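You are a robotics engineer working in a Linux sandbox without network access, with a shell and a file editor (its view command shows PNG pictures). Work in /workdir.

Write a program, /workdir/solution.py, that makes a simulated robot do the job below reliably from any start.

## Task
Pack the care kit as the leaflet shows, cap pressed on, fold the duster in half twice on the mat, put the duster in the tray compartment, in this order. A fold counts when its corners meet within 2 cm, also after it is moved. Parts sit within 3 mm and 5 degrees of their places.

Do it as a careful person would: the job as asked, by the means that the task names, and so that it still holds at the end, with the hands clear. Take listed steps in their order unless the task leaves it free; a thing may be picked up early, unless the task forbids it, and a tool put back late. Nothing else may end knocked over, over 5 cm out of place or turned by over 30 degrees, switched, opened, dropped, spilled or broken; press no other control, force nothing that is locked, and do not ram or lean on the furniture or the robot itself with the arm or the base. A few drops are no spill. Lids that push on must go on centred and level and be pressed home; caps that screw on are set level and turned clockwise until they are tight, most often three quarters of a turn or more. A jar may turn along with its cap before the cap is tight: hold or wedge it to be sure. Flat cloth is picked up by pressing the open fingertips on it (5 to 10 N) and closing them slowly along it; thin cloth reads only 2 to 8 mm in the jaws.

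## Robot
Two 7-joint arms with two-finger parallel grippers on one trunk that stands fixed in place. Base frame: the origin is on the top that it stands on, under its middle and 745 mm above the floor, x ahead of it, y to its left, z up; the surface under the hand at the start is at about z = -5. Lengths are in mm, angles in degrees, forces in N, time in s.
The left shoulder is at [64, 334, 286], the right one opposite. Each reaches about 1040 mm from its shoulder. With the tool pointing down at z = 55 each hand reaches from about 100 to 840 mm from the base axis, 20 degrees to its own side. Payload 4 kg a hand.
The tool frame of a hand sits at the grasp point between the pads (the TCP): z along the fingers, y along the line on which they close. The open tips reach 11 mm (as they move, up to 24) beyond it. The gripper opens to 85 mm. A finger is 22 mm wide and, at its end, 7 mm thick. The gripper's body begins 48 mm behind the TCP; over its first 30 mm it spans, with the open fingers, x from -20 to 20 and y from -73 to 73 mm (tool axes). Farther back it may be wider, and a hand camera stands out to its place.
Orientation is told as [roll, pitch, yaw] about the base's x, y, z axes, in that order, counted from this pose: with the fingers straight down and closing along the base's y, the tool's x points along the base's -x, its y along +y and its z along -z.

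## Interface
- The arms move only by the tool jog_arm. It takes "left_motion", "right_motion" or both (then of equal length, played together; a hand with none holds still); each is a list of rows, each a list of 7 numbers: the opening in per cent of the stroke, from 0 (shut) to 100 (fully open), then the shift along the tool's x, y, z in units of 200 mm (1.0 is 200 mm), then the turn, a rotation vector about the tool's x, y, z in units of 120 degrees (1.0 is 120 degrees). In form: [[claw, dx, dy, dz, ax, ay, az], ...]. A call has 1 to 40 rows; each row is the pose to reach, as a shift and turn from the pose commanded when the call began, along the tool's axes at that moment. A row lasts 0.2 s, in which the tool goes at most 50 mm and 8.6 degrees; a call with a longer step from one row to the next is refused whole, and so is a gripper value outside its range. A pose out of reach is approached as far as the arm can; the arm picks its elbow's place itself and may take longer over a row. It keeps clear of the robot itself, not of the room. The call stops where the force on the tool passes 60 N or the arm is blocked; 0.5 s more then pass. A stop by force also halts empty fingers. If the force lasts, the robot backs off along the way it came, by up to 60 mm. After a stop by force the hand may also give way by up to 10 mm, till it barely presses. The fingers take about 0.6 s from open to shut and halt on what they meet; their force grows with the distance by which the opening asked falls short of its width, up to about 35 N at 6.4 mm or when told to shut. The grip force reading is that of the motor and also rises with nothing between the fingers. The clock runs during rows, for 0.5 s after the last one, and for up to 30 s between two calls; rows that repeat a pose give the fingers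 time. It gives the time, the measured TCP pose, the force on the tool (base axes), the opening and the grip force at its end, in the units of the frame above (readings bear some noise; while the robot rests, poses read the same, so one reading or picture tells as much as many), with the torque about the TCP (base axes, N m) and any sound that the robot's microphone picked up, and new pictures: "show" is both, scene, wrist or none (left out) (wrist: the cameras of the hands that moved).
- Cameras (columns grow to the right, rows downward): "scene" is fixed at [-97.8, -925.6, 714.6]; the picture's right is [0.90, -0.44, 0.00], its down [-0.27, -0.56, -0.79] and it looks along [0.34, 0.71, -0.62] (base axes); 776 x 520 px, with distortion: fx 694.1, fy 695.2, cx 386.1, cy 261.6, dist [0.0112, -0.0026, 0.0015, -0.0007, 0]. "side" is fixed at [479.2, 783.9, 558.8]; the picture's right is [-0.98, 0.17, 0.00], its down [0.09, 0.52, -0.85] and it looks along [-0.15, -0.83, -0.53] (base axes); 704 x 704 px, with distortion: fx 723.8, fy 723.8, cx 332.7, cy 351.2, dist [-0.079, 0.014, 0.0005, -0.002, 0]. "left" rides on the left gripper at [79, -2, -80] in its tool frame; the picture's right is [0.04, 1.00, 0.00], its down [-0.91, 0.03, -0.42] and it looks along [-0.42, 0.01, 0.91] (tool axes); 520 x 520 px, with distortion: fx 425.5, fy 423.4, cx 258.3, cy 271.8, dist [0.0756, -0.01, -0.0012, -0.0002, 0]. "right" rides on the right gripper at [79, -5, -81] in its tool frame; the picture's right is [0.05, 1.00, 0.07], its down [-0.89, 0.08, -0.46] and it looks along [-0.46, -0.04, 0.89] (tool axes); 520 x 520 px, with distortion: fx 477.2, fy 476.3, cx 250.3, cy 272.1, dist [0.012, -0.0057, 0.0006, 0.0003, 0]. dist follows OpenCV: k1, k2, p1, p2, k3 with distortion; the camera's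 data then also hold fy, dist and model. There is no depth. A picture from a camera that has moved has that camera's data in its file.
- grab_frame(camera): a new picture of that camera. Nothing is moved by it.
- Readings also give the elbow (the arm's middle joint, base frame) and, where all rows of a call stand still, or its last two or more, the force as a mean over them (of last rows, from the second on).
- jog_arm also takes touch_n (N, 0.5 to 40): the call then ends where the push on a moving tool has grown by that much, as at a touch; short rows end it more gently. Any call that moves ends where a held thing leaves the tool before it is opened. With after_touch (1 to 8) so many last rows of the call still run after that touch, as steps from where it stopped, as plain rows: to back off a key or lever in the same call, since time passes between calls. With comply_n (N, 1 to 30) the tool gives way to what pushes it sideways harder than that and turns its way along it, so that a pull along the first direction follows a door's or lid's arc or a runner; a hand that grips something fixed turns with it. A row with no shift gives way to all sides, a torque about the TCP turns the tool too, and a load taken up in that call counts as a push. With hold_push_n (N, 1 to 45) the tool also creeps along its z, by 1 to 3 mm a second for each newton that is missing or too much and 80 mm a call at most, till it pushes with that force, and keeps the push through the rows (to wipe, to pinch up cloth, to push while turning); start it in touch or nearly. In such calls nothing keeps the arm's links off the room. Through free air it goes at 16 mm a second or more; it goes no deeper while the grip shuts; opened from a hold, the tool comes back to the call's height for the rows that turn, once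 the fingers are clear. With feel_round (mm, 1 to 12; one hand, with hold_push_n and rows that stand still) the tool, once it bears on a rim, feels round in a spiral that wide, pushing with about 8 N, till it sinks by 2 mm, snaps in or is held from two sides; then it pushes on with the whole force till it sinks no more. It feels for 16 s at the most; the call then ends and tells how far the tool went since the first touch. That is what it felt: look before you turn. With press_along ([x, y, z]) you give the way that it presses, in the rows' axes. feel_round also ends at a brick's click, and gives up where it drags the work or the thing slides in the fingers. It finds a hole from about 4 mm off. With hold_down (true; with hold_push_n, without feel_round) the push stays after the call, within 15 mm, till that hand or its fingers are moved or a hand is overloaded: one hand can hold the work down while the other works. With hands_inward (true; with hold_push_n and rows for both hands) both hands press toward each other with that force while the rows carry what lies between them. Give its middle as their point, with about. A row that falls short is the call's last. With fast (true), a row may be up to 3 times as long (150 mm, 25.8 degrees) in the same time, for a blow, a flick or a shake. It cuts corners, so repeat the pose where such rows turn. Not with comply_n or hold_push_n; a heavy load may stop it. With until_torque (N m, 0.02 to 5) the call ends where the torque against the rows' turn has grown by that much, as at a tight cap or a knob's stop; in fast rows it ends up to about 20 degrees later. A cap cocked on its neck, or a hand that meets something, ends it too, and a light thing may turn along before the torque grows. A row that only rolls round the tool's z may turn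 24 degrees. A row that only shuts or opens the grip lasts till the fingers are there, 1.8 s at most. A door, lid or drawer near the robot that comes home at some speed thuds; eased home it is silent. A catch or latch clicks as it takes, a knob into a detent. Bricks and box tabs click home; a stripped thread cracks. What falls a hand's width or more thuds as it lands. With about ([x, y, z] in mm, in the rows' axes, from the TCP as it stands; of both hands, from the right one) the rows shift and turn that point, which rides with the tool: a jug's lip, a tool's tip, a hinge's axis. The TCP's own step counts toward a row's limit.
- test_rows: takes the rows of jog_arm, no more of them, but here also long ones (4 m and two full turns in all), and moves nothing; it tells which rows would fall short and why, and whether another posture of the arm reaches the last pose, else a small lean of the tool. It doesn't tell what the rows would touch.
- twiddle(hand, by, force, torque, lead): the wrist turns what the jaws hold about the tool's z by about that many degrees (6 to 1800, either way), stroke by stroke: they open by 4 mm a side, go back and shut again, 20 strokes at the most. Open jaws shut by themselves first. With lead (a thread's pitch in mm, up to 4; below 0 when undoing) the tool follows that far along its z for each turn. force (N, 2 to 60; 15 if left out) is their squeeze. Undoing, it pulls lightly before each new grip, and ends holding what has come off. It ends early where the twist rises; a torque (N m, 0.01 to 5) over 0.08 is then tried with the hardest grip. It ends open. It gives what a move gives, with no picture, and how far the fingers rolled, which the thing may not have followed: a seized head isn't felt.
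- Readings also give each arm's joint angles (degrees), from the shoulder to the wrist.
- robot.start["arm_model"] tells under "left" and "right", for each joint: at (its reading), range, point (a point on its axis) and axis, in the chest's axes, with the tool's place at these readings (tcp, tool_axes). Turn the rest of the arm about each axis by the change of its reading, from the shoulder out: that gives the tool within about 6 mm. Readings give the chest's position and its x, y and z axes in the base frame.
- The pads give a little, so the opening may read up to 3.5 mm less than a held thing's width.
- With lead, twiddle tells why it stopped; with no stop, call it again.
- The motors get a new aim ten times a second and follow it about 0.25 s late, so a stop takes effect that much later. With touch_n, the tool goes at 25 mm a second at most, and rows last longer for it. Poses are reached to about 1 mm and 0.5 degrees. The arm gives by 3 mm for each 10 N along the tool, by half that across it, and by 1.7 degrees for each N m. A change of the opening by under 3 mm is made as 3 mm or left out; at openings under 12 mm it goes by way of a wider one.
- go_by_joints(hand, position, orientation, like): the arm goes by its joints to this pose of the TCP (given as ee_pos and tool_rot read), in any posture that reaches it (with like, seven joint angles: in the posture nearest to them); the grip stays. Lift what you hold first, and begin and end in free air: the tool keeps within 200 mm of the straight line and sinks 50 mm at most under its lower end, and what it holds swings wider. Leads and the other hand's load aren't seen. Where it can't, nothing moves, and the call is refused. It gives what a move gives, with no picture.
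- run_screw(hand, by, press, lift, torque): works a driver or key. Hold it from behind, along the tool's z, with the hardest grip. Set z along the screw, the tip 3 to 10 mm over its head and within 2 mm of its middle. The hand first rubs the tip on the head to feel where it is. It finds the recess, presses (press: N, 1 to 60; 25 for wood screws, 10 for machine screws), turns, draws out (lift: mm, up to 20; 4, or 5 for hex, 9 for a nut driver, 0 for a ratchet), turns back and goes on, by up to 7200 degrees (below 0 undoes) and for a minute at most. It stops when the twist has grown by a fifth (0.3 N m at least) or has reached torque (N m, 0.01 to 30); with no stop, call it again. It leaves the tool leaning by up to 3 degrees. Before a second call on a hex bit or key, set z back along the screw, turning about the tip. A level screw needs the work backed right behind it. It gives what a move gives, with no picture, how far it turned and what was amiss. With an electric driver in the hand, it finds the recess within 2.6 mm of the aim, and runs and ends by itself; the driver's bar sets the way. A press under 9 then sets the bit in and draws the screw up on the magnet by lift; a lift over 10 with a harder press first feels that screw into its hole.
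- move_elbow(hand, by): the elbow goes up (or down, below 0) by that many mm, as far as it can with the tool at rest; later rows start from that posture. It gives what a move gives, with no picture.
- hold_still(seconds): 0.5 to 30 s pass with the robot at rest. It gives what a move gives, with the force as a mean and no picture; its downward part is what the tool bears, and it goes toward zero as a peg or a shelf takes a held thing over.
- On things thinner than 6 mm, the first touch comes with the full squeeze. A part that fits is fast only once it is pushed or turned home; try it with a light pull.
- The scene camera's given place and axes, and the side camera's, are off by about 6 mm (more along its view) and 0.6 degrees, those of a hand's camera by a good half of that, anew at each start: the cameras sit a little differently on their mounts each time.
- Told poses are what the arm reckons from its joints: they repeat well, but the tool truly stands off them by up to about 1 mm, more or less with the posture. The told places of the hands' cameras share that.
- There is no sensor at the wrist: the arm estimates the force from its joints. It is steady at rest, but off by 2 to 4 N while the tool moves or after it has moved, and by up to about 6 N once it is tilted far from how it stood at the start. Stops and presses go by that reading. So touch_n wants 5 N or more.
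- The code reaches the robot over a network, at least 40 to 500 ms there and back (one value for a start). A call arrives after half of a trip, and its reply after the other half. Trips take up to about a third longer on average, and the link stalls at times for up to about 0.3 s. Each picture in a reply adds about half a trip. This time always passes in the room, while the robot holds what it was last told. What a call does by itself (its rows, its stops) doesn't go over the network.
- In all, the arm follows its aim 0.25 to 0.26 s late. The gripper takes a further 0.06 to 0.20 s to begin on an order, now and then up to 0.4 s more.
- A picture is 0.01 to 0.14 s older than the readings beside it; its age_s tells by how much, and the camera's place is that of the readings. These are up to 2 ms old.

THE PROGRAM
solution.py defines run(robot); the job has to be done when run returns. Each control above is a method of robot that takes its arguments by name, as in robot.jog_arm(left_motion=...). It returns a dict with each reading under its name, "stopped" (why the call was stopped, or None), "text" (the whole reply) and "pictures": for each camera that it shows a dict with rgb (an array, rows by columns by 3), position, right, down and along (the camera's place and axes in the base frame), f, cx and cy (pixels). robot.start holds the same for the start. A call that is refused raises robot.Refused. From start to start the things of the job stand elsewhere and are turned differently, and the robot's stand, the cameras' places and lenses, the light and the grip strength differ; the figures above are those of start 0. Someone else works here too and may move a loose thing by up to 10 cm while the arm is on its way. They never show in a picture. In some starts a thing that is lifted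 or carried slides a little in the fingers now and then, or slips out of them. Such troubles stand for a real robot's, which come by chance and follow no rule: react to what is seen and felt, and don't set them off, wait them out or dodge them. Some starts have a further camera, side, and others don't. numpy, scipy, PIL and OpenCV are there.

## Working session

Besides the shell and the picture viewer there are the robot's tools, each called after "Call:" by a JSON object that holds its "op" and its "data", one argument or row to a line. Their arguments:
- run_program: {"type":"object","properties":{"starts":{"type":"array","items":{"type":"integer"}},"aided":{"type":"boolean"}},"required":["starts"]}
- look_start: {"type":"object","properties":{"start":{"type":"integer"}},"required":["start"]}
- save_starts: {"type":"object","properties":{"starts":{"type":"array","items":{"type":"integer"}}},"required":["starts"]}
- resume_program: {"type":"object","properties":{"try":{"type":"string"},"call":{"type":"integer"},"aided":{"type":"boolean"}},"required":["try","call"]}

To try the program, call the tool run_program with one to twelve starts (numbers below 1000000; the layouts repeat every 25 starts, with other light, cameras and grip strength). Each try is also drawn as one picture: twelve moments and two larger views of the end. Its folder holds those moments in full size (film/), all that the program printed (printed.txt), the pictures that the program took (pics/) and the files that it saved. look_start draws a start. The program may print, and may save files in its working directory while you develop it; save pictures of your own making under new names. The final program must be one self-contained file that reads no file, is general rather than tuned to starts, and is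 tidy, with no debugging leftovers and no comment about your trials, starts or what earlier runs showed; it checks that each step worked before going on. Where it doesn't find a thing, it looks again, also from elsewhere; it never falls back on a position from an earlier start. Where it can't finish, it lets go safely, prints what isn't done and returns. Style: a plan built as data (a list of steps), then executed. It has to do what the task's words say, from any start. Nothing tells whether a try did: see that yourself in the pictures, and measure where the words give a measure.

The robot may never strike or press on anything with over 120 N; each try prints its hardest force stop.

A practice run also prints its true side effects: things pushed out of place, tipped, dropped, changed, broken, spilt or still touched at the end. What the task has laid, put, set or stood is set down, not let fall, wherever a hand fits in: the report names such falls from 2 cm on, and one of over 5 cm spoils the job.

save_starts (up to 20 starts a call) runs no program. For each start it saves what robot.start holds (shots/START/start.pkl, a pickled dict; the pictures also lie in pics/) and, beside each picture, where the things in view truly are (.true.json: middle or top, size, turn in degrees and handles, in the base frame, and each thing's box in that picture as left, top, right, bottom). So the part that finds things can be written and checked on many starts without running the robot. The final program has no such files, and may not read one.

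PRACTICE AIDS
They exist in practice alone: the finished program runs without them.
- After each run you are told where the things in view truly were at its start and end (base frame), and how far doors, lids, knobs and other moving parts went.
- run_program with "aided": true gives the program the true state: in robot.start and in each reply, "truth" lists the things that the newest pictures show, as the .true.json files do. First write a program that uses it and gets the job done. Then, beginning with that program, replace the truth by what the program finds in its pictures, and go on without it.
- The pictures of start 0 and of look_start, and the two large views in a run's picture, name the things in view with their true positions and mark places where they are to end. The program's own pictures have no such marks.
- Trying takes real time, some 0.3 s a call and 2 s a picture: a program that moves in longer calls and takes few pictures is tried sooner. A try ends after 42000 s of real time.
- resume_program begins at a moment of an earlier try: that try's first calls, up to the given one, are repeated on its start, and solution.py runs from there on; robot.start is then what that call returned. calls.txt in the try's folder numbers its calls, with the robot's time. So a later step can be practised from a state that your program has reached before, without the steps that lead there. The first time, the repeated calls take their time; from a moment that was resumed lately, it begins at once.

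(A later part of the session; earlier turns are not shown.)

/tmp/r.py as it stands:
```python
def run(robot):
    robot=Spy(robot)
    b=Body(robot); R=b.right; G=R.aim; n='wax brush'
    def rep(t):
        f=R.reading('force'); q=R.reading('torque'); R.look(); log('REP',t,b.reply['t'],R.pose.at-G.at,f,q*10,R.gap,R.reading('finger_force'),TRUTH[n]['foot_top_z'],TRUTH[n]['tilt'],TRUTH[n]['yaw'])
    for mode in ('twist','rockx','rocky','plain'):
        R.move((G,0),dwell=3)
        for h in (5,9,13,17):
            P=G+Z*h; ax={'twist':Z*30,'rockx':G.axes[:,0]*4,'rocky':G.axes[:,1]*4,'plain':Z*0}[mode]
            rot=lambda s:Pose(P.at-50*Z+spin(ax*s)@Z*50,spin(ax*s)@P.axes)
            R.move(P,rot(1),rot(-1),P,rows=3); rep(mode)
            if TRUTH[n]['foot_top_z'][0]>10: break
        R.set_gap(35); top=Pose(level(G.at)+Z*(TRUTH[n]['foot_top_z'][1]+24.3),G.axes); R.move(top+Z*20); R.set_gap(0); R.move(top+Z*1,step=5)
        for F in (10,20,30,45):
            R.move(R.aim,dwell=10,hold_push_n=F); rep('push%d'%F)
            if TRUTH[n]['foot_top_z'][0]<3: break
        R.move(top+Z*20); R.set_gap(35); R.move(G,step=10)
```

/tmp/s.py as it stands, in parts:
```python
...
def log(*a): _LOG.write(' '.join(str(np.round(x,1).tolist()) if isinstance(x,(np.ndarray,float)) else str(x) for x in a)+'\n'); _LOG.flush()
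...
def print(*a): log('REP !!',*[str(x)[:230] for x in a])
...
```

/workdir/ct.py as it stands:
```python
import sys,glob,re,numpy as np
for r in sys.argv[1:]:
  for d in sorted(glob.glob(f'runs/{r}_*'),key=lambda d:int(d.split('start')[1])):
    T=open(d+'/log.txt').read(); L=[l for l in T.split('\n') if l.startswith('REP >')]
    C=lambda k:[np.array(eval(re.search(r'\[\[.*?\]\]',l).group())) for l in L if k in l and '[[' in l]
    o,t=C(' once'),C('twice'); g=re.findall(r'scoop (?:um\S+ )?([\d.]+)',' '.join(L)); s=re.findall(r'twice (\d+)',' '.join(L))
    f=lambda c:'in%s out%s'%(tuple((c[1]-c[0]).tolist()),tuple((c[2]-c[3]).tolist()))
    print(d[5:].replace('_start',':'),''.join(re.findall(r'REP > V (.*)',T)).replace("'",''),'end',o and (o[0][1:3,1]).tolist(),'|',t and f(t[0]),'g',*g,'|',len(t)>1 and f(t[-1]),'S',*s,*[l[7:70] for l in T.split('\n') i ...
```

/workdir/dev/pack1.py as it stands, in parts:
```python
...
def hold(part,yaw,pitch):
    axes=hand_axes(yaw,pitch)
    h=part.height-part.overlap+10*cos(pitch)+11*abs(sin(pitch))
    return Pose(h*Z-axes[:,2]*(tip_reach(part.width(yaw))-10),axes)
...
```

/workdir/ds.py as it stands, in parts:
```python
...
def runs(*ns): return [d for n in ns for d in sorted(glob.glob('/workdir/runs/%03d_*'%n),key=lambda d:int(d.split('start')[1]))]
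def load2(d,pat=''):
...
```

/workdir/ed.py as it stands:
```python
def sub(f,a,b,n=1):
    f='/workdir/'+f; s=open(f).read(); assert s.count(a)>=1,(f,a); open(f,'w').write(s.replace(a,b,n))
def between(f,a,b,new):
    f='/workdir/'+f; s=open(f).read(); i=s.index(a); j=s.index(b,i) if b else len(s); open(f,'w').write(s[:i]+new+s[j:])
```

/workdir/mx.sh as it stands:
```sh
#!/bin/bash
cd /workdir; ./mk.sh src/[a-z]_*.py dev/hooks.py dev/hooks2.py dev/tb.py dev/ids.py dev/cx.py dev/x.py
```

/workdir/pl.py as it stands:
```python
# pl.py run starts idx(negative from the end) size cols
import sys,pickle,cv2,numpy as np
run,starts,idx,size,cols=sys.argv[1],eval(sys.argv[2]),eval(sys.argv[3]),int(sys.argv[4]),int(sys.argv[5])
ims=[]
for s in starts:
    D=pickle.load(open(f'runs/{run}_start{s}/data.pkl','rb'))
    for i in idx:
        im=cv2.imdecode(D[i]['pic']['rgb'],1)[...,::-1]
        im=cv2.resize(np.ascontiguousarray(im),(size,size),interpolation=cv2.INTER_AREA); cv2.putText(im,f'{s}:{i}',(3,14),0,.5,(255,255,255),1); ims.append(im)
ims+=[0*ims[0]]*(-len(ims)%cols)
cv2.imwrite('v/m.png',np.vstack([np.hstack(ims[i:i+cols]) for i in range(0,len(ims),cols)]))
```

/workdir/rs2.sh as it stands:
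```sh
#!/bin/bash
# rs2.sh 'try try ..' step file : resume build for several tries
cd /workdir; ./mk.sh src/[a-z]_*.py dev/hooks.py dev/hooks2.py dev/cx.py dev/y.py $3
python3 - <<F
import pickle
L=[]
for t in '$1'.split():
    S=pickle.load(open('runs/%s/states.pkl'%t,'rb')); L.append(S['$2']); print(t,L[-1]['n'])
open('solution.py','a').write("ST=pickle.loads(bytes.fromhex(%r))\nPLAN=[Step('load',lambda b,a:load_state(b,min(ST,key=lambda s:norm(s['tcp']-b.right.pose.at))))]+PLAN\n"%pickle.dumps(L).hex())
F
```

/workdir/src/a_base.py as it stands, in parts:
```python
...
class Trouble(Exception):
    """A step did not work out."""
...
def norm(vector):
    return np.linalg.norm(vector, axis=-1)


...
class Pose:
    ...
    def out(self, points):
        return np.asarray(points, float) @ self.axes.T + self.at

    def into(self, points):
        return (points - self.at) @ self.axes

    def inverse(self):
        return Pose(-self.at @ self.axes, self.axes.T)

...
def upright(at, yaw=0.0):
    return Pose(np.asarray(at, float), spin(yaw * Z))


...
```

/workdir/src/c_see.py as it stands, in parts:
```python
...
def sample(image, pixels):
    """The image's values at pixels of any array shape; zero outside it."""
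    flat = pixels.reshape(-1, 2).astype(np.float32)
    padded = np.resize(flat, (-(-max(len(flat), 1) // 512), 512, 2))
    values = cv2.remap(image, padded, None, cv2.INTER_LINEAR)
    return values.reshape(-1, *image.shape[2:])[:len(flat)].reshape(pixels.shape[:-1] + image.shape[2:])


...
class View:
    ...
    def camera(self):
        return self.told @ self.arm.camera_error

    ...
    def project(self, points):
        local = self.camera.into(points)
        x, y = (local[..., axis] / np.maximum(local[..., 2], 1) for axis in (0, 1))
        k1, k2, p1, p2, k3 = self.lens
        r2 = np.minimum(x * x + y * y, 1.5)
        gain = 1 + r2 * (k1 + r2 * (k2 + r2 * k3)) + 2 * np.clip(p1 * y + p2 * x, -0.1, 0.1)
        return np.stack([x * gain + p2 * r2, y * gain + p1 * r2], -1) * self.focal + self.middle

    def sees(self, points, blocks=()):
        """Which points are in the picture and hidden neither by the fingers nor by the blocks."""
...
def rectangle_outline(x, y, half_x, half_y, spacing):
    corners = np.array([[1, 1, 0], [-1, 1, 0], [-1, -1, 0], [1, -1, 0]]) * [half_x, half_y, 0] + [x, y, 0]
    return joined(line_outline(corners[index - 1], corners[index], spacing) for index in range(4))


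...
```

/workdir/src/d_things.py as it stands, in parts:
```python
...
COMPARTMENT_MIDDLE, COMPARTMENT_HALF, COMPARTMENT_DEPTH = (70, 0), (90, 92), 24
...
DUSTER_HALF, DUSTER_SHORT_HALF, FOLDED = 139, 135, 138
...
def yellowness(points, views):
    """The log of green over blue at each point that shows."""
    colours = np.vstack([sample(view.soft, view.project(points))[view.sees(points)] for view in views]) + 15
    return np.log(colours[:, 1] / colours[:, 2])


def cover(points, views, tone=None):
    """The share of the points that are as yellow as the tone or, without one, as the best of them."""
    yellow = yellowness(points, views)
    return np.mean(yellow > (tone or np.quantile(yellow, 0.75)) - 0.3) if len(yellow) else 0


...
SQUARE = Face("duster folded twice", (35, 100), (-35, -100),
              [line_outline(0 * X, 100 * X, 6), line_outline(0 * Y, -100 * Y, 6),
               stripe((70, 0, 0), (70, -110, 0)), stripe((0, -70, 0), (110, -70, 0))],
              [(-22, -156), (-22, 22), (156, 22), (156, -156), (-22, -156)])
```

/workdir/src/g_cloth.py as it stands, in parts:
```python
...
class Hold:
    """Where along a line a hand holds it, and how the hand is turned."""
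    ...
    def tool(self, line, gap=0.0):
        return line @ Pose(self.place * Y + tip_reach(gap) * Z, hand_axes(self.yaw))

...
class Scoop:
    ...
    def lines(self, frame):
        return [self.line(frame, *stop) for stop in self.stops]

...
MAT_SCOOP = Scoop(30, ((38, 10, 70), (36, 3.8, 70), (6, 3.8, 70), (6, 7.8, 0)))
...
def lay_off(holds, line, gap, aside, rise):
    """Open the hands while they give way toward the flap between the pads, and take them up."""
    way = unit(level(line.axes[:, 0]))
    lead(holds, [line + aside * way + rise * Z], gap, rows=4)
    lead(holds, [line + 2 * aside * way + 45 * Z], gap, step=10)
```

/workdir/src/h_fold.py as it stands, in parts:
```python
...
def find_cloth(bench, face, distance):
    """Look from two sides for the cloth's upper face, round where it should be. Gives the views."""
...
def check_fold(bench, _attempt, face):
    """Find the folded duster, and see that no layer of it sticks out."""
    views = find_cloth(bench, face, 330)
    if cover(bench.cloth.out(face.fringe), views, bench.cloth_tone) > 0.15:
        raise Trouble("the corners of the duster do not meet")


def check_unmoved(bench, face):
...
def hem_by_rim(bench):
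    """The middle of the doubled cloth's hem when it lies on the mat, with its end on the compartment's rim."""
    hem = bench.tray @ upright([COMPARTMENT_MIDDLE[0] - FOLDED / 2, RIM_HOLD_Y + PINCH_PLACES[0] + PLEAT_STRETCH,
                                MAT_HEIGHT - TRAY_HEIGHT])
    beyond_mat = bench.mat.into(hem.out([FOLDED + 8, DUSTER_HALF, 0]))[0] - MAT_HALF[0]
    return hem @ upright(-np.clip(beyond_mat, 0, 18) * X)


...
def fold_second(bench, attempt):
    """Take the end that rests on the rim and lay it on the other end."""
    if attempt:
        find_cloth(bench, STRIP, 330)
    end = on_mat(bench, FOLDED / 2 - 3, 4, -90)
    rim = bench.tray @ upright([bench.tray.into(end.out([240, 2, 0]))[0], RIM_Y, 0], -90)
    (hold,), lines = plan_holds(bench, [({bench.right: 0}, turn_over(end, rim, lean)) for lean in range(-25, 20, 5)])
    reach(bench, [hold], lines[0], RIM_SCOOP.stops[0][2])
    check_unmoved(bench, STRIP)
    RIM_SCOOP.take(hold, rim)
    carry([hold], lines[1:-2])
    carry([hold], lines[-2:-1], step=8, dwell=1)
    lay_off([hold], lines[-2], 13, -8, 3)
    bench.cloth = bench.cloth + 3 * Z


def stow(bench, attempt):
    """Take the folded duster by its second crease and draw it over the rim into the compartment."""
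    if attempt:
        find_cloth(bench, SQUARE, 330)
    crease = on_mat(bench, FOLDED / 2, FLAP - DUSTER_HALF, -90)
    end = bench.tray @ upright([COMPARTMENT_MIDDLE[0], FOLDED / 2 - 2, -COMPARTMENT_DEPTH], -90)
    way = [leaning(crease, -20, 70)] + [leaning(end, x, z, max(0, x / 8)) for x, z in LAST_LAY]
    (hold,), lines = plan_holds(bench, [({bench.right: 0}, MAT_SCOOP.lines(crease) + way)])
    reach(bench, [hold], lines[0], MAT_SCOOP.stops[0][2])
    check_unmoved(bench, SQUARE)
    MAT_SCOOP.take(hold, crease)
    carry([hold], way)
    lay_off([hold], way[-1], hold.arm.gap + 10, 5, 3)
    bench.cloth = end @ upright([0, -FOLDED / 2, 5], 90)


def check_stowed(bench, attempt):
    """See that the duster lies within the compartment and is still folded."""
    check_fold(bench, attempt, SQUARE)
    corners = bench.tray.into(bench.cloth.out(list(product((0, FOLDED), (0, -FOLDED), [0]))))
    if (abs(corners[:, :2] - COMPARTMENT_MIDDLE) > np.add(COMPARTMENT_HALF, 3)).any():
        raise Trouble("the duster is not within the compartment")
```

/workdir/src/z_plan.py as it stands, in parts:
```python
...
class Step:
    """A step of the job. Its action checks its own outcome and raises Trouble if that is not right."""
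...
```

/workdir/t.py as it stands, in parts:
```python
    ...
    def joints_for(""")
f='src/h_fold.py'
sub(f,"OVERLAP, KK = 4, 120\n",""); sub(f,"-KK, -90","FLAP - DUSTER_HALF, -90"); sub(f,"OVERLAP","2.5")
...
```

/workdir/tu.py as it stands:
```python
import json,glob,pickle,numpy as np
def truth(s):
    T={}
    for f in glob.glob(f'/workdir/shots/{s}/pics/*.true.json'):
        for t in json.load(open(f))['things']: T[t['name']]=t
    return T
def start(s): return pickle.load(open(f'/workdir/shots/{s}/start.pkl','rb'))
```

```bash
cd /workdir && for f in runs/0{52,54,65}_*/log.txt; do grep 'REP > twice' $f | head -2 | awk -v f=$f 'NR==1{a=$5} NR==2{print substr(f,6,12),a,$4,$5,$NF}'; done; grep -h 'scoop um' runs/052_*/log.txt | awk 'NR%2==0{printf "%s ",$NF}'
```

```text
052_start0/l [[-2,-9],[0,0],[4,-3],[-1,-11]] 4 [[-2,-1],[-1,0],[1,-3],[-1,-4]] f0.02
052_start12/ [[-1,0],[0,0],[2,-1],[-1,-1]] 9 [[0,1],[3,-5],[2,-7],[-1,-1]] f0.00
052_start21/ [[-1,-8],[2,-1],[5,0],[-2,-11]] 7 [[-1,-4],[1,-1],[2,-4],[-1,-7]] f0.00
052_start3/l [[-1,-4],[2,-1],[2,-2],[-1,-6]] 5 [[0,1],[1,1],[-1,-3],[0,-1]] f0.00
052_start5/l [[0,-14],[3,-1],[2,-5],[0,-15]] 5 [[0,-2],[0,-1],[0,-5],[1,-5]] f0.00
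052_start6/l [[-3,1],[-1,0],[-1,0],[-2,-2]] 9 [[-2,2],[3,-1],[1,-7],[-2,-1]] f0.00
052_start8/l [[0,-4],[2,1],[3,-1],[-1,-6]] 8 [[1,-1],[1,2],[0,-3],[-1,-6]] f0.00
054_start27/ [[-4,-16],[-1,0],[19,-17],[-5,-19]] 33 [[-2,-10],[4,-1],[3,-33],[-3,-18]] 11.2
054_start34/ [[1,-6],[-1,2],[5,-1],[1,-9]] 20 [[13,15],[12,17],[5,-2],[11,9]] 12.0
054_start35/ [[-1,1],[2,0],[2,-1],[0,-1]] 9 [[-1,0],[3,-7],[3,-9],[-1,-3]] 14.4
054_start38/ [[1,-5],[2,1],[2,-3],[2,-6]] 6 [[5,1],[4,3],[3,-3],[4,0]] 3.3
054_start39/ [[0,0],[3,-1],[3,-2],[2,-1]] 11 [[-1,0],[4,-9],[4,-10],[0,-3]] 13.6
054_start43/ [[-4,-7],[-6,-1],[3,0],[-4,-11]] 5 [[1,-1],[-1,0],[0,-4],[0,-4]] 5.9
065_start28/ [[-1,-10],[0,0],[5,0],[1,-14]] 8 [[4,-2],[2,1],[3,-3],[4,-7]] 5.2
065_start29/ [[-2,-2],[-1,0],[0,-1],[-1,-3]] 5 [[0,0],[-1,0],[-1,-3],[0,-3]] 6.4
065_start30/ [[-2,-2],[1,1],[0,-2],[-2,-3]] 11 [[-3,1],[1,2],[-1,-9],[-3,-2]] 11.8
065_start32/ [[-1,-1],[1,0],[1,-1],[0,-2]] 11 [[-1,0],[3,1],[0,-10],[-2,-2]] 11.6
065_start33/ [[2,-4],[2,0],[3,-2],[2,-5]] 14 [[2,0],[3,1],[-1,-12],[2,-4]] 12.0
065_start36/ [[-1,0],[3,1],[2,-1],[1,-2]] 14 [[0,0],[5,1],[0,-12],[0,-3]] 12.0
065_start37/ [[-2,-2],[1,1],[0,-2],[-1,-3]] 10 [[-3,-1],[1,1],[0,-9],[-2,-4]] 3.6
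065_start41/ [[-1,-1],[2,1],[0,-1],[0,-2]] 12 [[-1,10],[3,1],[1,-2],[-1,7]] 13.6
065_start42/ [[-1,-5],[0,0],[1,-2],[-1,-6]] 7 [[1,-2],[1,2],[1,-1],[-1,-5]] 5.2
065_start44/ [[-2,-14],[0,0],[6,-3],[-2,-16]] 20 [[0,-7],[3,0],[-2,-19],[1,-11]] 11.5
3.6 13.7 2.9 3.6 3.6 13.3 5.3 
```

```bash
cd /workdir && cat > t29.py <<'E'
from ds import *
import re
for d in runs(52,54,65):
    V=load2(d,'stow/check_unmoved')
    if not V: continue
    v=V[0]; L=open(d+'/log.txt').read()
    # crease frame from the tool pose
    best=None
    for yaw in (90,-90):
        t=Hold(None,0,yaw).tool(MAT_SCOOP.lines(upright(0*Z))[0]+55*Z,70); c=v.tool@t.inverse()
        if c.axes[2,2]>.99: best=upright(c.at,c.yaw)
    o=[]
    for y in (-50,-25,0,25,50):
        xs=np.arange(0,45,.5); P=best.out(np.c_[xs,0*xs+y,0*xs+8]); col=sample(v.soft,v.project(P))+15; ye=(col[:,0]>col[:,2])&v.sees(P)
        o.append(xs[ye].max() if ye.any() and v.sees(P).all() else np.nan)
    t=re.findall(r'REP > twice (\d+) \S+ d \[\S+,(\S+)\]',L)
    print(d[5:],np.array(o),best.into(v.camera.at).round(),t[0][1],'gap',re.findall(r'scoop (?:um\S+ )?([\d.]+)',L)[-1],t[-1][0])
E
python3 t29.py
```

```text
dir/runs/052_start0 [ nan  nan 23.5  nan  nan] [ 48.  78. 168.] 9 gap 3.6 4
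dir/runs/052_start3 [ nan  nan 18.  16.5 15.5] [ 65.  80. 165.] 3 gap 3.6 5
dir/runs/052_start5 [ nan  nan 16.5  nan  nan] [ 51.  79. 166.] 13 gap 3.6 5
dir/runs/052_start6 [ nan  nan 17.5 16.5 16. ] [ 53.  83. 166.] 0 gap 13.3 9
dir/runs/052_start8 [ nan  nan 23.5 23.  22. ] [ 52.  76. 166.] 5 gap 5.3 8
dir/runs/052_start12 [ nan  nan 23.5 23.5 23. ] [ 59.  80. 166.] 0 gap 13.7 9
dir/runs/052_start21 [ nan  nan 15.5 15.5 15. ] [ 56.  84. 168.] 7 gap 2.9 7
dir/runs/054_start27 [nan nan nan nan nan] [ 49.  82. 165.] 14 gap 11.2 33
dir/runs/054_start34 [ nan  nan 22.  21.  20.5] [ 63.  85. 167.] 7 gap 12.0 20
dir/runs/054_start35 [ nan  nan 23.5 23.  22. ] [ 60.  87. 174.] -1 gap 14.4 9
dir/runs/054_start38 [ nan  nan 22.5 22.  21. ] [ 57.  76. 161.] 6 gap 3.3 6
dir/runs/054_start39 [ nan  nan 21.5 21.  20. ] [ 60.  76. 172.] 0 gap 13.6 11
dir/runs/054_start43 [ nan  nan 19.  18.5 17.5] [ 54.  85. 172.] 7 gap 5.9 5
dir/runs/065_start28 [ nan  nan 20.5 20.  19. ] [ 63.  82. 164.] 10 gap 5.2 8
dir/runs/065_start29 [ nan  nan 21.5 21.  20. ] [ 57.  74. 162.] 2 gap 6.4 5
dir/runs/065_start30 [nan nan 23. 22. 21.] [ 52.  77. 174.] 2 gap 11.8 11
dir/runs/065_start32 [ nan  nan 20.  19.5 19. ] [ 51.  77. 159.] 1 gap 11.6 11
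dir/runs/065_start33 [ nan  nan 23.5 22.5 21.5] [ 60.  83. 164.] 4 gap 12.0 14
dir/runs/065_start36 [ nan  nan 23.  22.5 21.5] [ 62.  79. 174.] 0 gap 12.0 14
dir/runs/065_start37 [nan nan 22. 21. 20.] [ 60.  78. 168.] 2 gap 3.6 10
dir/runs/065_start41 [nan nan nan nan nan] [ 53.  82. 174.] 1 gap 13.6 12
dir/runs/065_start42 [ nan  nan 21.5 20.5 19.5] [ 51.  76. 173.] 5 gap 5.2 7
dir/runs/065_start44 [nan nan 21. 20. nan] [ 51.  76. 166.] 13 gap 11.5 20
```

```bash
cd /workdir && python3 - <<'E'
from ed import *
sub('src/h_fold.py','lay_off([hold], way[-1], hold.arm.gap + 10, 5, 3)','lay_off([hold], way[-1], 24, (24 - hold.arm.gap) / 3, 3)')
sub('src/h_fold.py','FOLDED / 2 - 3, 4, -90)','FOLDED / 2 - 3, 1, -90)')
sub('src/h_fold.py','FOLDED / 2 - 2, -COMPARTMENT_DEPTH]','FOLDED / 2, -COMPARTMENT_DEPTH]')
between('src/h_fold.py','    corners = bench.tray.into(bench.cloth.out(list(','        raise Trouble("the duster is not within','''    rim = bench.tray.out(rectangle_outline(*COMPARTMENT_MIDDLE, *np.add(COMPARTMENT_HALF, 5), 8)[0])
    aside = bench.tray.into(bench.cloth.out(SQUARE.spots.mean(0)))[:2] - COMPARTMENT_MIDDLE
    if norm(aside) > FOLDED / 2 or cover(rim, views, bench.cloth_tone) > 0.04:
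''')
sub('src/h_fold.py','    check_fold(bench, attempt, SQUARE)\n','    views = check_fold(bench, attempt, SQUARE)\n')
sub('src/h_fold.py','''        raise Trouble("the corners of the duster do not meet")
''','''        raise Trouble("the corners of the duster do not meet")
    return views
''')
sub('src/h_fold.py','no layer of it sticks out."""','no layer of it sticks out. Gives the views."""')
E
./mx.sh; python3 dry.py 'range(25)' 2>/dev/null | cut -c1-110 | awk '{print $1,$3,$NF}' | tr '\n' ';'
```

```text
0 3.7 [];1 8.9 [];2 4.5 [];3 0.1 [];4 1.9 [];5 0.9 [];6 11.8 [];7 4.8 [];8 4.8 [];9 2.2 [];10 5.8 [];11 8.2 [];12 8.9 [];13 3.9 [];14 6.2 [];15 5.3 [];16 11.8 [];17 6.4 [];18 0.0 [];19 4.9 [];20 5.8 [];21 11.8 [];22 1.6 [];23 6.8 [];24 4.5 [];
```

Call:
{"op": "run_program", "data": {
  "starts": [19,9,5,12,6,0,17,20,22,14],
  "aided": true
}}

```text
start 19: the program ran to its end; ended at 233 s after 94 calls; force stops 0; side effects: none; picture: runs/066_start19/film.png
truly, at the start (base frame, mm): small wax tin middle [415.0, -424.0, 5.0], turned 115.0 degrees; cork block middle [595.0, -327.0, 8.0], turned -140.0 degrees; oil bottle middle [173.0, -186.0, 33.0], turned -149.0 degrees; wax brush middle [275.0, -368.0, 40.0], turned -87.0 degrees; beech wax stick middle [425.0, -359.0, 25.0], turned -87.0 degrees; walnut wax stick middle [325.0, -365.0, 25.0], turned -87.0 degrees; white wax stick middle [375.0, -362.0, 25.0], turned -87.0 degrees; bottle cap middle [131.0, -292.0, 0.0], turned 50.0 degrees; duster middle [356.0, 205.0, -4.0], its own corners [[196.0, 313.0, -5.0], [244.0, 47.0, -5.0], [517.0, 96.0, -5.0], [469.0, 363.0, -5.0]], 99% lying open; mat top [366.0, 188.0, -6.0], turned -87.0 degrees; tray compartment top [460.0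, -106.0, -3.0], turned -86.0 degrees; leaflet middle [669.0, -18.0, 124.0], turned -87.0 degrees; wooden tray middle [390.0, -112.0, 6.0], turned -86.0 degrees
truly, at the end (base frame, mm): small wax tin middle [415.0, -424.0, 5.0], turned 115.0 degrees; cork block middle [595.0, -327.0, 8.0], turned -140.0 degrees; oil bottle middle [173.0, -186.0, 33.0], turned -149.0 degrees; wax brush middle [275.0, -368.0, 40.0], turned -87.0 degrees; beech wax stick middle [425.0, -359.0, 25.0], turned -87.0 degrees; walnut wax stick middle [325.0, -365.0, 25.0], turned -87.0 degrees; white wax stick middle [375.0, -362.0, 25.0], turned -87.0 degrees; bottle cap middle [131.0, -292.0, 0.0], turned 50.0 degrees; duster middle [461.0, -113.0, 0.0], its own corners [[391.0, -52.0, -1.0], [389.0, -50.0, 0.0], [392.0, -57.0, 1.0], [393.0, -56.0, -2.0]], 27% lying open; mat top [366.0, 188.0, -6.0], turned -87.0 degrees; tray compartment top [460.0, -106.0, -3.0], turned -86.0 degrees; wooden tray middle [390.0, -112.0, 6.0], turned -86.0 degrees; leaflet middle [669.0, -18.0, 124.0], turned -87.0 degrees

start 9: the program ran to its end; ended at 252 s after 94 calls; force stops 0; side effects: none; picture: runs/066_start9/film.png
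truly, at the start (base frame, mm): small wax tin middle [484.0, -245.0, 5.0], turned 139.0 degrees; cork block middle [506.0, -357.0, 8.0], turned 81.0 degrees; oil bottle middle [183.0, -347.0, 33.0], turned -44.0 degrees; wax brush middle [437.0, -322.0, 40.0], turned -83.0 degrees; beech wax stick middle [337.0, -334.0, 25.0], turned -83.0 degrees; walnut wax stick middle [288.0, -340.0, 25.0], turned -83.0 degrees; white wax stick middle [387.0, -328.0, 25.0], turned -83.0 degrees; bottle cap middle [122.0, -196.0, 0.0], turned -53.0 degrees; duster middle [348.0, 238.0, -5.0], its own corners [[173.0, 320.0, -5.0], [261.0, 65.0, -5.0], [524.0, 155.0, -5.0], [435.0, 411.0, -5.0]], 99% lying open; mat top [347.0, 221.0, -6.0], turned -83.0 degrees; tray compartment top [458.0, -97.0, -3.0], turned -78.0 degrees; leaflet middle [663.0, 52.0, 124.0], turned -83.0 degrees; wooden tray middle [389.0, -112.0, 6.0], turned -78.0 degrees
truly, at the end (base frame, mm): small wax tin middle [484.0, -245.0, 5.0], turned 139.0 degrees; cork block middle [506.0, -357.0, 8.0], turned 81.0 degrees; oil bottle middle [183.0, -347.0, 33.0], turned -44.0 degrees; wax brush middle [437.0, -322.0, 40.0], turned -83.0 degrees; beech wax stick middle [337.0, -334.0, 25.0], turned -83.0 degrees; walnut wax stick middle [288.0, -340.0, 25.0], turned -83.0 degrees; white wax stick middle [387.0, -328.0, 25.0], turned -83.0 degrees; bottle cap middle [122.0, -196.0, 0.0], turned -53.0 degrees; duster middle [455.0, -91.0, 0.0], its own corners [[374.0, -28.0, -2.0], [382.0, -52.0, 0.0], [381.0, -54.0, 1.0], [374.0, -32.0, -2.0]], 29% lying open; mat top [347.0, 221.0, -6.0], turned -83.0 degrees; tray compartment top [458.0, -97.0, -3.0], turned -78.0 degrees; wooden tray middle [389.0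, -112.0, 6.0], turned -78.0 degrees; leaflet middle [663.0, 52.0, 124.0], turned -83.0 degrees

start 5: the program ran to its end; ended at 239 s after 94 calls; force stops 0; side effects: none; picture: runs/066_start5/film.png
truly, at the start (base frame, mm): small wax tin middle [502.0, -208.0, 12.0], turned 178.0 degrees; cork block middle [349.0, -372.0, 15.0], turned -129.0 degrees; oil bottle middle [574.0, -225.0, 40.0], turned 164.0 degrees; wax brush middle [331.0, -317.0, 47.0], turned -84.0 degrees; beech wax stick middle [381.0, -312.0, 32.0], turned -84.0 degrees; walnut wax stick middle [282.0, -322.0, 32.0], turned -84.0 degrees; white wax stick middle [431.0, -306.0, 32.0], turned -84.0 degrees; bottle cap middle [258.0, -371.0, 6.0], turned 93.0 degrees; duster middle [331.0, 259.0, 2.0], its own corners [[161.0, 352.0, 1.0], [233.0, 91.0, 1.0], [501.0, 165.0, 1.0], [429.0, 427.0, 1.0]], 99% lying open; mat top [346.0, 238.0, 1.0], turned -84.0 degrees; tray compartment top [446.0, -64.0, 4.0], turned -81.0 degrees; leaflet middle [660.0, 66.0, 131.0], turned -84.0 degrees; wooden tray middle [377.0, -75.0, 13.0], turned -81.0 degrees
truly, at the end (base frame, mm): small wax tin middle [502.0, -208.0, 12.0], turned 178.0 degrees; cork block middle [349.0, -372.0, 15.0], turned -129.0 degrees; oil bottle middle [574.0, -225.0, 40.0], turned 164.0 degrees; wax brush middle [331.0, -317.0, 47.0], turned -84.0 degrees; beech wax stick middle [381.0, -312.0, 32.0], turned -84.0 degrees; walnut wax stick middle [282.0, -322.0, 32.0], turned -84.0 degrees; white wax stick middle [431.0, -306.0, 32.0], turned -84.0 degrees; bottle cap middle [258.0, -371.0, 6.0], turned 93.0 degrees; duster middle [448.0, -68.0, 6.0], its own corners [[372.0, -13.0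, 5.0], [376.0, -8.0, 7.0], [374.0, -21.0, 7.0], [376.0, -14.0, 4.0]], 26% lying open; mat top [346.0, 238.0, 1.0], turned -84.0 degrees; tray compartment top [446.0, -64.0, 4.0], turned -81.0 degrees; wooden tray middle [377.0, -75.0, 13.0], turned -81.0 degrees; leaflet middle [660.0, 66.0, 131.0], turned -84.0 degrees

start 12: the program ran to its end; ended at 218 s after 96 calls; force stops 0; side effects: none; picture: runs/066_start12/film.png
truly, at the start (base frame, mm): small wax tin middle [677.0, -493.0, 12.0], turned -166.0 degrees; cork block middle [428.0, -532.0, 15.0], turned -44.0 degrees; oil bottle middle [730.0, -245.0, 40.0], turned -137.0 degrees; wax brush middle [602.0, -433.0, 47.0], turned -43.0 degrees; beech wax stick middle [670.0, -360.0, 32.0], turned -43.0 degrees; walnut wax stick middle [636.0, -396.0, 32.0], turned -43.0 degrees; white wax stick middle [568.0, -470.0, 32.0], turned -43.0 degrees; bottle cap middle [778.0, -207.0, 7.0], turned -150.0 degrees; duster middle [266.0, -37.0, 2.0], its own corners [[75.0, -70.0, 2.0], [293.0, -229.0, 2.0], [458.0, -6.0, 2.0], [239.0, 155.0, 2.0]], 99% lying open; mat top [248.0, -6.0, 1.0], turned -43.0 degrees; tray compartment top [532.0, -177.0, 4.0], turned -41.0 degrees; leaflet middle [598.0, 72.0, 131.0], turned -43.0 degrees; wooden tray middle [485.0, -230.0, 13.0], turned -41.0 degrees
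truly, at the end (base frame, mm): small wax tin middle [677.0, -493.0, 12.0], turned -166.0 degrees; cork block middle [428.0, -532.0, 15.0], turned -44.0 degrees; oil bottle middle [730.0, -245.0, 40.0], turned -137.0 degrees; wax brush middle [602.0, -433.0, 47.0], turned -43.0 degrees; beech wax stick middle [670.0, -360.0, 32.0], turned -43.0 degrees; walnut wax stick middle [636.0, -396.0, 32.0], turned -43.0 degrees; white wax stick middle [568.0, -470.0, 32.0], turned -43.0 degrees; bottle cap middle [778.0, -207.0, 7.0], turned -150.0 degrees; duster middle [524.0, -173.0, 7.0], its own corners [[422.0, -170.0, 8.0], [444.0, -182.0, 7.0], [444.0, -184.0, 7.0], [425.0, -172.0, 5.0]], 28% lying open; mat top [248.0, -6.0, 1.0], turned -43.0 degrees; tray compartment top [532.0, -177.0, 4.0], turned -41.0 degrees; wooden tray middle [485.0, -230.0, 13.0], turned -41.0 degrees; leaflet middle [598.0, 72.0, 131.0], turned -43.0 degrees

start 6: the program ran to its end; ended at 223 s after 94 calls; force stops 0; side effects: none; picture: runs/066_start6/film.png
truly, at the start (base frame, mm): small wax tin middle [123.0, -623.0, 7.0], turned -41.0 degrees; cork block middle [447.0, -633.0, 10.0], turned -60.0 degrees; oil bottle middle [256.0, -679.0, 35.0], turned -60.0 degrees; wax brush middle [383.0, -582.0, 42.0], turned -92.0 degrees; beech wax stick middle [233.0, -578.0, 27.0], turned -92.0 degrees; walnut wax stick middle [333.0, -581.0, 27.0], turned -92.0 degrees; white wax stick middle [283.0, -579.0, 27.0], turned -92.0 degrees; bottle cap middle [562.0, -585.0, 2.0], turned 167.0 degrees; duster middle [356.0, -42.0, -2.0], its own corners [[204.0, 78.0, -3.0], [231.0, -191.0, -3.0], [507.0, -164.0, -3.0], [481.0, 106.0, -3.0]], 99% lying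 open; mat top [375.0, -32.0, -4.0], turned -92.0 degrees; tray compartment top [432.0, -381.0, -1.0], turned -93.0 degrees; leaflet middle [662.0, -246.0, 126.0], turned -92.0 degrees; wooden tray middle [362.0, -378.0, 8.0], turned -93.0 degrees
truly, at the end (base frame, mm): small wax tin middle [123.0, -623.0, 7.0], turned -41.0 degrees; cork block middle [447.0, -633.0, 10.0], turned -60.0 degrees; oil bottle middle [256.0, -679.0, 35.0], turned -60.0 degrees; wax brush middle [383.0, -582.0, 42.0], turned -92.0 degrees; beech wax stick middle [233.0, -578.0, 27.0], turned -92.0 degrees; walnut wax stick middle [333.0, -581.0, 27.0], turned -92.0 degrees; white wax stick middle [283.0, -579.0, 27.0], turned -92.0 degrees; bottle cap middle [562.0, -585.0, 2.0], turned 167.0 degrees; duster middle [429.0, -379.0, 2.0], its own corners [[369.0, -305.0, 1.0], [373.0, -308.0, 2.0], [369.0, -317.0, 2.0], [368.0, -309.0, 0.0]], 27% lying open; mat top [375.0, -32.0, -4.0], turned -92.0 degrees; tray compartment top [432.0, -381.0, -1.0], turned -93.0 degrees; wooden tray middle [362.0, -378.0, 8.0], turned -93.0 degrees; leaflet middle [662.0, -246.0, 126.0], turned -92.0 degrees

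start 0: the program ran to its end; ended at 217 s after 94 calls; force stops 0; side effects: none; picture: runs/066_start0/film.png
truly, at the start (base frame, mm): small wax tin middle [188.0, -312.0, 9.0], turned 12.0 degrees; cork block middle [263.0, -353.0, 12.0], turned -151.0 degrees; oil bottle middle [489.0, -401.0, 37.0], turned 14.0 degrees; wax brush middle [296.0, -426.0, 44.0], turned -85.0 degrees; beech wax stick middle [396.0, -418.0, 29.0], turned -85.0 degrees; walnut wax stick middle [446.0, -413.0, 29.0], turned -85.0 degrees; white wax stick middle [346.0, -422.0, 29.0], turned -85.0 degrees; bottle cap middle [341.0, -558.0, 4.0], turned 50.0 degrees; duster middle [384.0, 146.0, 0.0], its own corners [[222.0, 251.0, -1.0], [274.0, -15.0, -1.0], [547.0, 39.0, -1.0], [495.0, 305.0, -1.0]], 99% lying open; mat top [373.0, 133.0, -2.0], turned -85.0 degrees; tray compartment top [469.0, -162.0, 1.0], turned -82.0 degrees; wooden tray middle [400.0, -171.0, 10.0], turned -82.0 degrees; leaflet middle [680.0, -34.0, 128.0], turned -85.0 degrees
truly, at the end (base frame, mm): small wax tin middle [188.0, -312.0, 9.0], turned 12.0 degrees; cork block middle [263.0, -353.0, 12.0], turned -151.0 degrees; oil bottle middle [489.0, -401.0, 37.0], turned 14.0 degrees; wax brush middle [296.0, -426.0, 44.0], turned -85.0 degrees; beech wax stick middle [396.0, -418.0, 29.0], turned -85.0 degrees; walnut wax stick middle [446.0, -413.0, 29.0], turned -85.0 degrees; white wax stick middle [346.0, -422.0, 29.0], turned -85.0 degrees; bottle cap middle [341.0, -558.0, 4.0], turned 50.0 degrees; duster middle [468.0, -168.0, 4.0], its own corners [[395.0, -112.0, 2.0], [393.0, -112.0, 3.0], [395.0, -116.0, 5.0], [394.0, -116.0, 2.0]], 27% lying open;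 mat top [373.0, 133.0, -2.0], turned -85.0 degrees; tray compartment top [469.0, -162.0, 1.0], turned -82.0 degrees; wooden tray middle [400.0, -171.0, 10.0], turned -82.0 degrees; leaflet middle [680.0, -34.0, 128.0], turned -85.0 degrees

start 17: the program ran to its end; ended at 223 s after 94 calls; force stops 0; side effects: none; picture: runs/066_start17/film.png
truly, at the start (base frame, mm): small wax tin middle [362.0, -279.0, 13.0], turned -70.0 degrees; cork block middle [126.0, -159.0, 16.0], turned 98.0 degrees; oil bottle middle [475.0, -290.0, 41.0], turned -133.0 degrees; wax brush middle [374.0, -348.0, 48.0], turned -86.0 degrees; beech wax stick middle [274.0, -355.0, 33.0], turned -86.0 degrees; walnut wax stick middle [423.0, -345.0, 33.0], turned -86.0 degrees; white wax stick middle [324.0, -352.0, 33.0], turned -86.0 degrees; bottle cap middle [318.0, -412.0, 7.0], turned 109.0 degrees; duster middle [370.0, 222.0, 3.0], its own corners [[208.0, 327.0, 2.0], [260.0, 62.0, 2.0], [533.0, 115.0, 2.0], [480.0, 381.0, 2.0]], 99% lying open; mat top [361.0, 202.0, 2.0], turned -86.0 degrees; tray compartment top [451.0, -114.0, 5.0], turned -82.0 degrees; leaflet middle [662.0, 32.0, 131.0], turned -87.0 degrees; wooden tray middle [381.0, -124.0, 14.0], turned -82.0 degrees
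truly, at the end (base frame, mm): small wax tin middle [362.0, -279.0, 13.0], turned -70.0 degrees; cork block middle [126.0, -159.0, 16.0], turned 98.0 degrees; oil bottle middle [475.0, -290.0, 41.0], turned -133.0 degrees; wax brush middle [374.0, -348.0, 48.0], turned -86.0 degrees; beech wax stick middle [274.0, -355.0, 33.0], turned -86.0 degrees; walnut wax stick middle [423.0, -345.0, 33.0], turned -86.0 degrees; white wax stick middle [324.0, -352.0, 33.0], turned -86.0 degrees; bottle cap middle [318.0, -412.0, 7.0], turned 109.0 degrees; duster middle [449.0, -119.0, 8.0], its own corners [[373.0, -63.0, 6.0], [378.0, -59.0, 8.0], [386.0, -69.0, 9.0], [374.0, -66.0, 5.0]], 27% lying open; mat top [361.0, 202.0, 2.0], turned -86.0 degrees; tray compartment top [451.0, -114.0, 5.0], turned -82.0 degrees; wooden tray middle [381.0, -124.0, 14.0], turned -82.0 degrees; leaflet middle [662.0, 32.0, 131.0], turned -87.0 degrees

start 20: the program ran to its end; ended at 217 s after 94 calls; force stops 0; side effects: none; picture: runs/066_start20/film.png
truly, at the start (base frame, mm): small wax tin middle [272.0, -472.0, 4.0], turned -143.0 degrees; cork block middle [405.0, -263.0, 7.0], turned -45.0 degrees; oil bottle middle [399.0, -445.0, 32.0], turned -25.0 degrees; wax brush middle [376.0, -353.0, 39.0], turned -84.0 degrees; beech wax stick middle [425.0, -348.0, 24.0], turned -84.0 degrees; walnut wax stick middle [326.0, -358.0, 24.0], turned -84.0 degrees; white wax stick middle [276.0, -363.0, 24.0], turned -84.0 degrees; bottle cap middle [543.0, -299.0, -1.0], turned -84.0 degrees; duster middle [355.0, 232.0, -5.0], its own corners [[191.0, 334.0, -6.0], [248.0, 70.0, -6.0], [520.0, 128.0, -6.0], [463.0, 393.0, -6.0]], 99% lying open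; mat top [347.0, 197.0, -7.0], turned -84.0 degrees; tray compartment top [452.0, -106.0, -4.0], turned -79.0 degrees; wooden tray middle [383.0, -119.0, 5.0], turned -79.0 degrees; leaflet middle [659.0, 21.0, 123.0], turned -84.0 degrees
truly, at the end (base frame, mm): small wax tin middle [272.0, -472.0, 4.0], turned -143.0 degrees; cork block middle [405.0, -263.0, 7.0], turned -45.0 degrees; oil bottle middle [399.0, -445.0, 32.0], turned -25.0 degrees; wax brush middle [376.0, -353.0, 39.0], turned -84.0 degrees; beech wax stick middle [425.0, -348.0, 24.0], turned -84.0 degrees; walnut wax stick middle [326.0, -358.0, 24.0], turned -84.0 degrees; white wax stick middle [276.0, -363.0, 24.0], turned -84.0 degrees; bottle cap middle [543.0, -299.0, -1.0], turned -84.0 degrees; duster middle [448.0, -100.0, -1.0], its own corners [[369.0, -35.0, -2.0], [375.0, -61.0, -1.0], [374.0, -62.0, 0.0], [369.0, -39.0, -3.0]], 28% lying open; mat top [347.0, 197.0, -7.0], turned -84.0 degrees; tray compartment top [452.0, -106.0, -4.0], turned -79.0 degrees; wooden tray middle [383.0, -119.0, 5.0], turned -79.0 degrees; leaflet middle [659.0, 21.0, 123.0], turned -84.0 degrees

start 22: the program ran to its end; ended at 224 s after 94 calls; force stops 0; side effects: none; picture: runs/066_start22/film.png
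truly, at the start (base frame, mm): small wax tin middle [257.0, -474.0, 6.0], turned 94.0 degrees; cork block middle [161.0, -447.0, 9.0], turned -70.0 degrees; oil bottle middle [505.0, -412.0, 34.0], turned -172.0 degrees; wax brush middle [407.0, -394.0, 41.0], turned -84.0 degrees; beech wax stick middle [308.0, -405.0, 26.0], turned -84.0 degrees; walnut wax stick middle [358.0, -400.0, 26.0], turned -84.0 degrees; white wax stick middle [258.0, -411.0, 26.0], turned -84.0 degrees; bottle cap middle [509.0, -340.0, 1.0], turned 48.0 degrees; duster middle [331.0, 184.0, -4.0], its own corners [[165.0, 284.0, -4.0], [226.0, 20.0, -4.0], [496.0, 82.0, -4.0], [436.0, 346.0, -4.0]], 99% lying open; mat top [322.0, 149.0, -5.0], turned -84.0 degrees; tray compartment top [425.0, -150.0, -2.0], turned -79.0 degrees; wooden tray middle [357.0, -163.0, 7.0], turned -79.0 degrees; leaflet middle [637.0, -22.0, 125.0], turned -84.0 degrees
truly, at the end (base frame, mm): small wax tin middle [257.0, -474.0, 6.0], turned 94.0 degrees; cork block middle [161.0, -447.0, 9.0], turned -70.0 degrees; oil bottle middle [505.0, -412.0, 34.0], turned -172.0 degrees; wax brush middle [407.0, -394.0, 41.0], turned -84.0 degrees; beech wax stick middle [308.0, -405.0, 26.0], turned -84.0 degrees; walnut wax stick middle [358.0, -400.0, 26.0], turned -84.0 degrees; white wax stick middle [258.0, -411.0, 26.0], turned -84.0 degrees; bottle cap middle [509.0, -340.0, 1.0], turned 48.0 degrees; duster middle [424.0, -146.0, 1.0], its own corners [[350.0, -91.0, 0.0], [349.0, -89.0, 1.0], [349.0, -93.0, 1.0], [349.0, -95.0, -1.0]], 26% lying open; mat top [322.0, 149.0, -5.0], turned -84.0 degrees; tray compartment top [425.0, -150.0, -2.0], turned -79.0 degrees; wooden tray middle [357.0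, -163.0, 7.0], turned -79.0 degrees; leaflet middle [637.0, -22.0, 125.0], turned -84.0 degrees

start 14: the program ran to its end; ended at 233 s after 94 calls; force stops 0; side effects: none; picture: runs/066_start14/film.png
truly, at the start (base frame, mm): small wax tin middle [377.0, -545.0, 9.0], turned 91.0 degrees; cork block middle [79.0, -551.0, 12.0], turned 15.0 degrees; oil bottle middle [3.0, -605.0, 37.0], turned 145.0 degrees; wax brush middle [262.0, -620.0, 44.0], turned -94.0 degrees; beech wax stick middle [163.0, -614.0, 29.0], turned -94.0 degrees; walnut wax stick middle [212.0, -617.0, 29.0], turned -94.0 degrees; white wax stick middle [312.0, -623.0, 29.0], turned -94.0 degrees; bottle cap middle [387.0, -707.0, 3.0], turned 7.0 degrees; duster middle [315.0, -97.0, -1.0], its own corners [[176.0, 37.0, -2.0], [176.0, -233.0, -2.0], [454.0, -233.0, -2.0], [454.0, 39.0, -2.0]], 99% lying open; mat top [321.0, -73.0, -2.0], turned -94.0 degrees; tray compartment top [377.0, -400.0, 1.0], turned -96.0 degrees; leaflet middle [602.0, -296.0, 127.0], turned -94.0 degrees
truly, at the end (base frame, mm): small wax tin middle [377.0, -545.0, 9.0], turned 91.0 degrees; cork block middle [79.0, -551.0, 12.0], turned 15.0 degrees; oil bottle middle [3.0, -605.0, 37.0], turned 145.0 degrees; wax brush middle [262.0, -620.0, 44.0], turned -94.0 degrees; beech wax stick middle [163.0, -614.0, 29.0], turned -94.0 degrees; walnut wax stick middle [212.0, -617.0, 29.0], turned -94.0 degrees; white wax stick middle [312.0, -623.0, 29.0], turned -94.0 degrees; bottle cap middle [387.0, -707.0, 3.0], turned 7.0 degrees; duster middle [375.0, -393.0, 4.0], its own corners [[318.0, -308.0, 2.0], [318.0, -333.0, 3.0], [316.0, -335.0, 4.0], [317.0, -312.0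, 1.0]], 28% lying open; mat top [321.0, -73.0, -2.0], turned -94.0 degrees; tray compartment top [377.0, -400.0, 1.0], turned -96.0 degrees; wooden tray middle [307.0, -393.0, 10.0], turned -96.0 degrees; leaflet middle [602.0, -296.0, 127.0], turned -94.0 degrees
```

```bash
cd /workdir && python3 ct.py 066; python3 pl.py 066 '(9,12,0,6)' '(-4,-3,-1)' 330 6
```

```text
066:0  end [-266, -272] | in(0, 3) out(7, 5) g 2.0 6.0 | in(-2, 0) out(1, 0) S 9 5
066:5  end [-271, -271] | in(3, 7) out(-2, 5) g 1.9 10.8 | in(4, 5) out(-4, -7) S 7 13
066:6  end [-270, -271] | in(1, -1) out(1, 1) g 2.0 13.6 | in(4, -2) out(2, -7) S 3 12
066:9  end [-270, -271] | in(3, -2) out(2, -1) g 2.0 3.6 | in(4, -25) out(3, -23) S 5 27
066:12  end [-268, -271] | in(5, -4) out(4, -1) g 2.0 2.3 | in(6, -24) out(4, -22) S 7 26
066:14  end [-269, -269] | in(2, -4) out(0, -4) g 1.9 3.7 | in(2, -25) out(1, -23) S 5 27
066:17  end [-266, -270] | in(4, 3) out(6, 5) g 2.5 3.2 | in(5, 3) out(12, -5) S 8 15
066:19  end [-268, -270] | in(-4, 6) out(0, 6) g 2.0 5.2 | in(-2, 2) out(-1, -1) S 14 8
066:20  end [-270, -272] | in(3, -2) out(1, -1) g 2.4 4.1 | in(1, -27) out(1, -24) S 3 28
066:22  end [-265, -269] | in(1, 2) out(4, 1) g 2.4 4.8 | in(-1, 2) out(0, 2) S 5 6
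```

View /workdir/v/m.png

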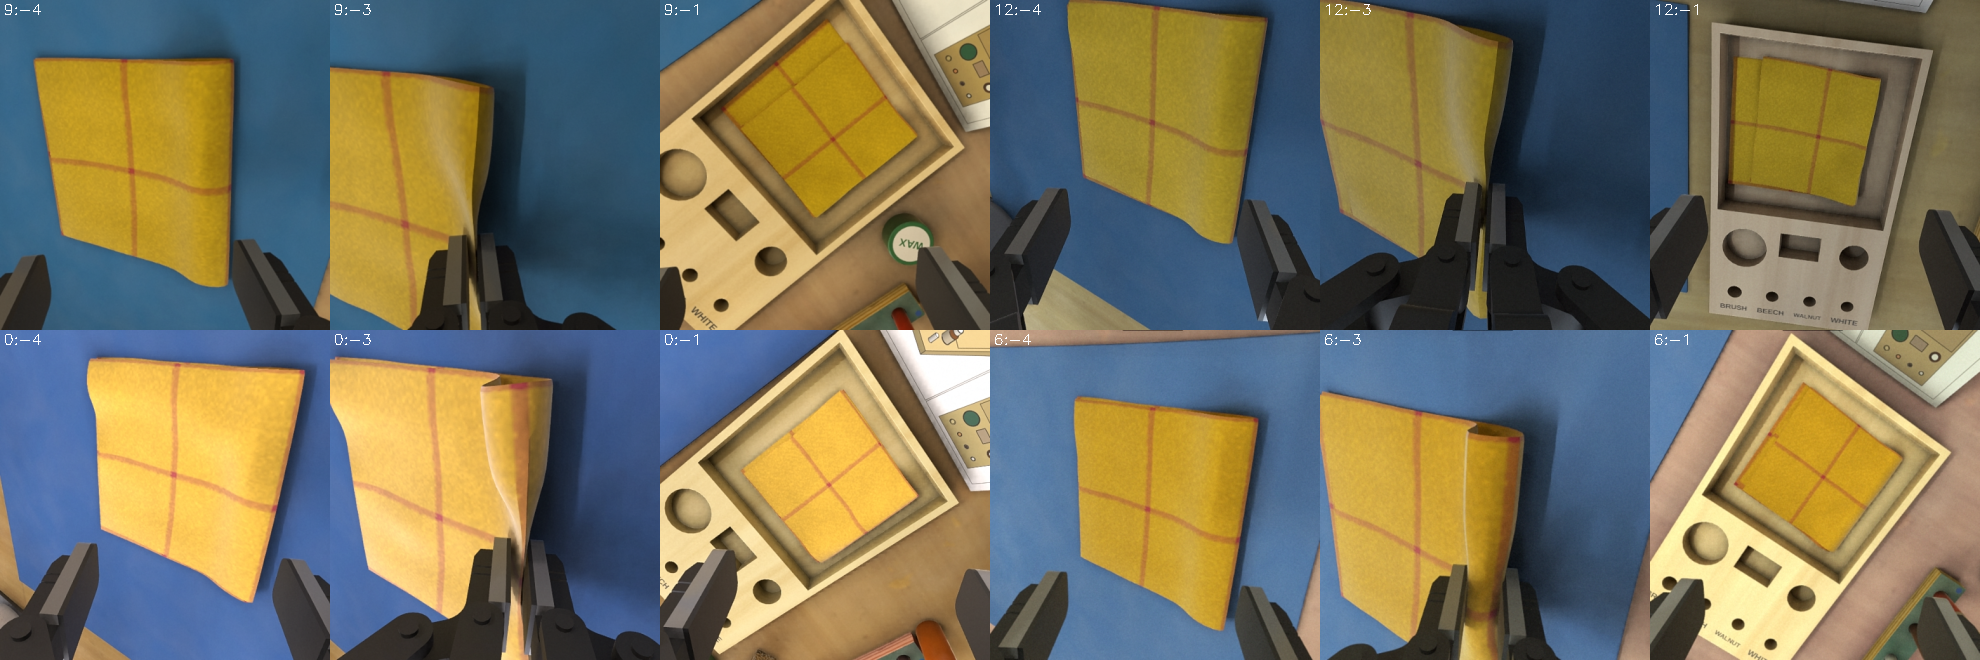

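```bash
cd /workdir && python3 - <<'E'
from ed import *
sub('src/h_fold.py','FOLDED / 2 - 3, 1, -90)','FOLDED / 2 - 3, 6, -90)')
E
cat > dev/r5.py <<'E'
def exp(bench,a):
    bench.cloth = hem_by_rim(bench) @ upright([-3, DUSTER_HALF, 5])
    v=find_cloth(bench,SQUARE,330); bench.cloth_tone=np.median(yellowness(bench.cloth.out(SQUARE.spots), v))
    stow(bench,0); find_cloth(bench,SQUARE,330)
PLAN=[Step('exp',exp,(),1)]
E
cat > ex.sh <<'E'
#!/bin/bash
cd /workdir; (cat dev/r5.py; echo "MAT_SCOOP=$1") > /tmp/r.py; ./rs2.sh '066_start12 066_start6 066_start5 065_start44 054_start34 066_start9' 'put the duster in the compartment' /tmp/r.py | tr '\n' ' '
E
chmod +x ex.sh; ./ex.sh 'Scoop(30,((38,10,70),(36,3.8,70),(-8,3.8,70),(-8,7.8,0)))'
```

```text
066_start12 76 066_start6 74 066_start5 74 065_start44 460 054_start34 464 066_start9 74 
```

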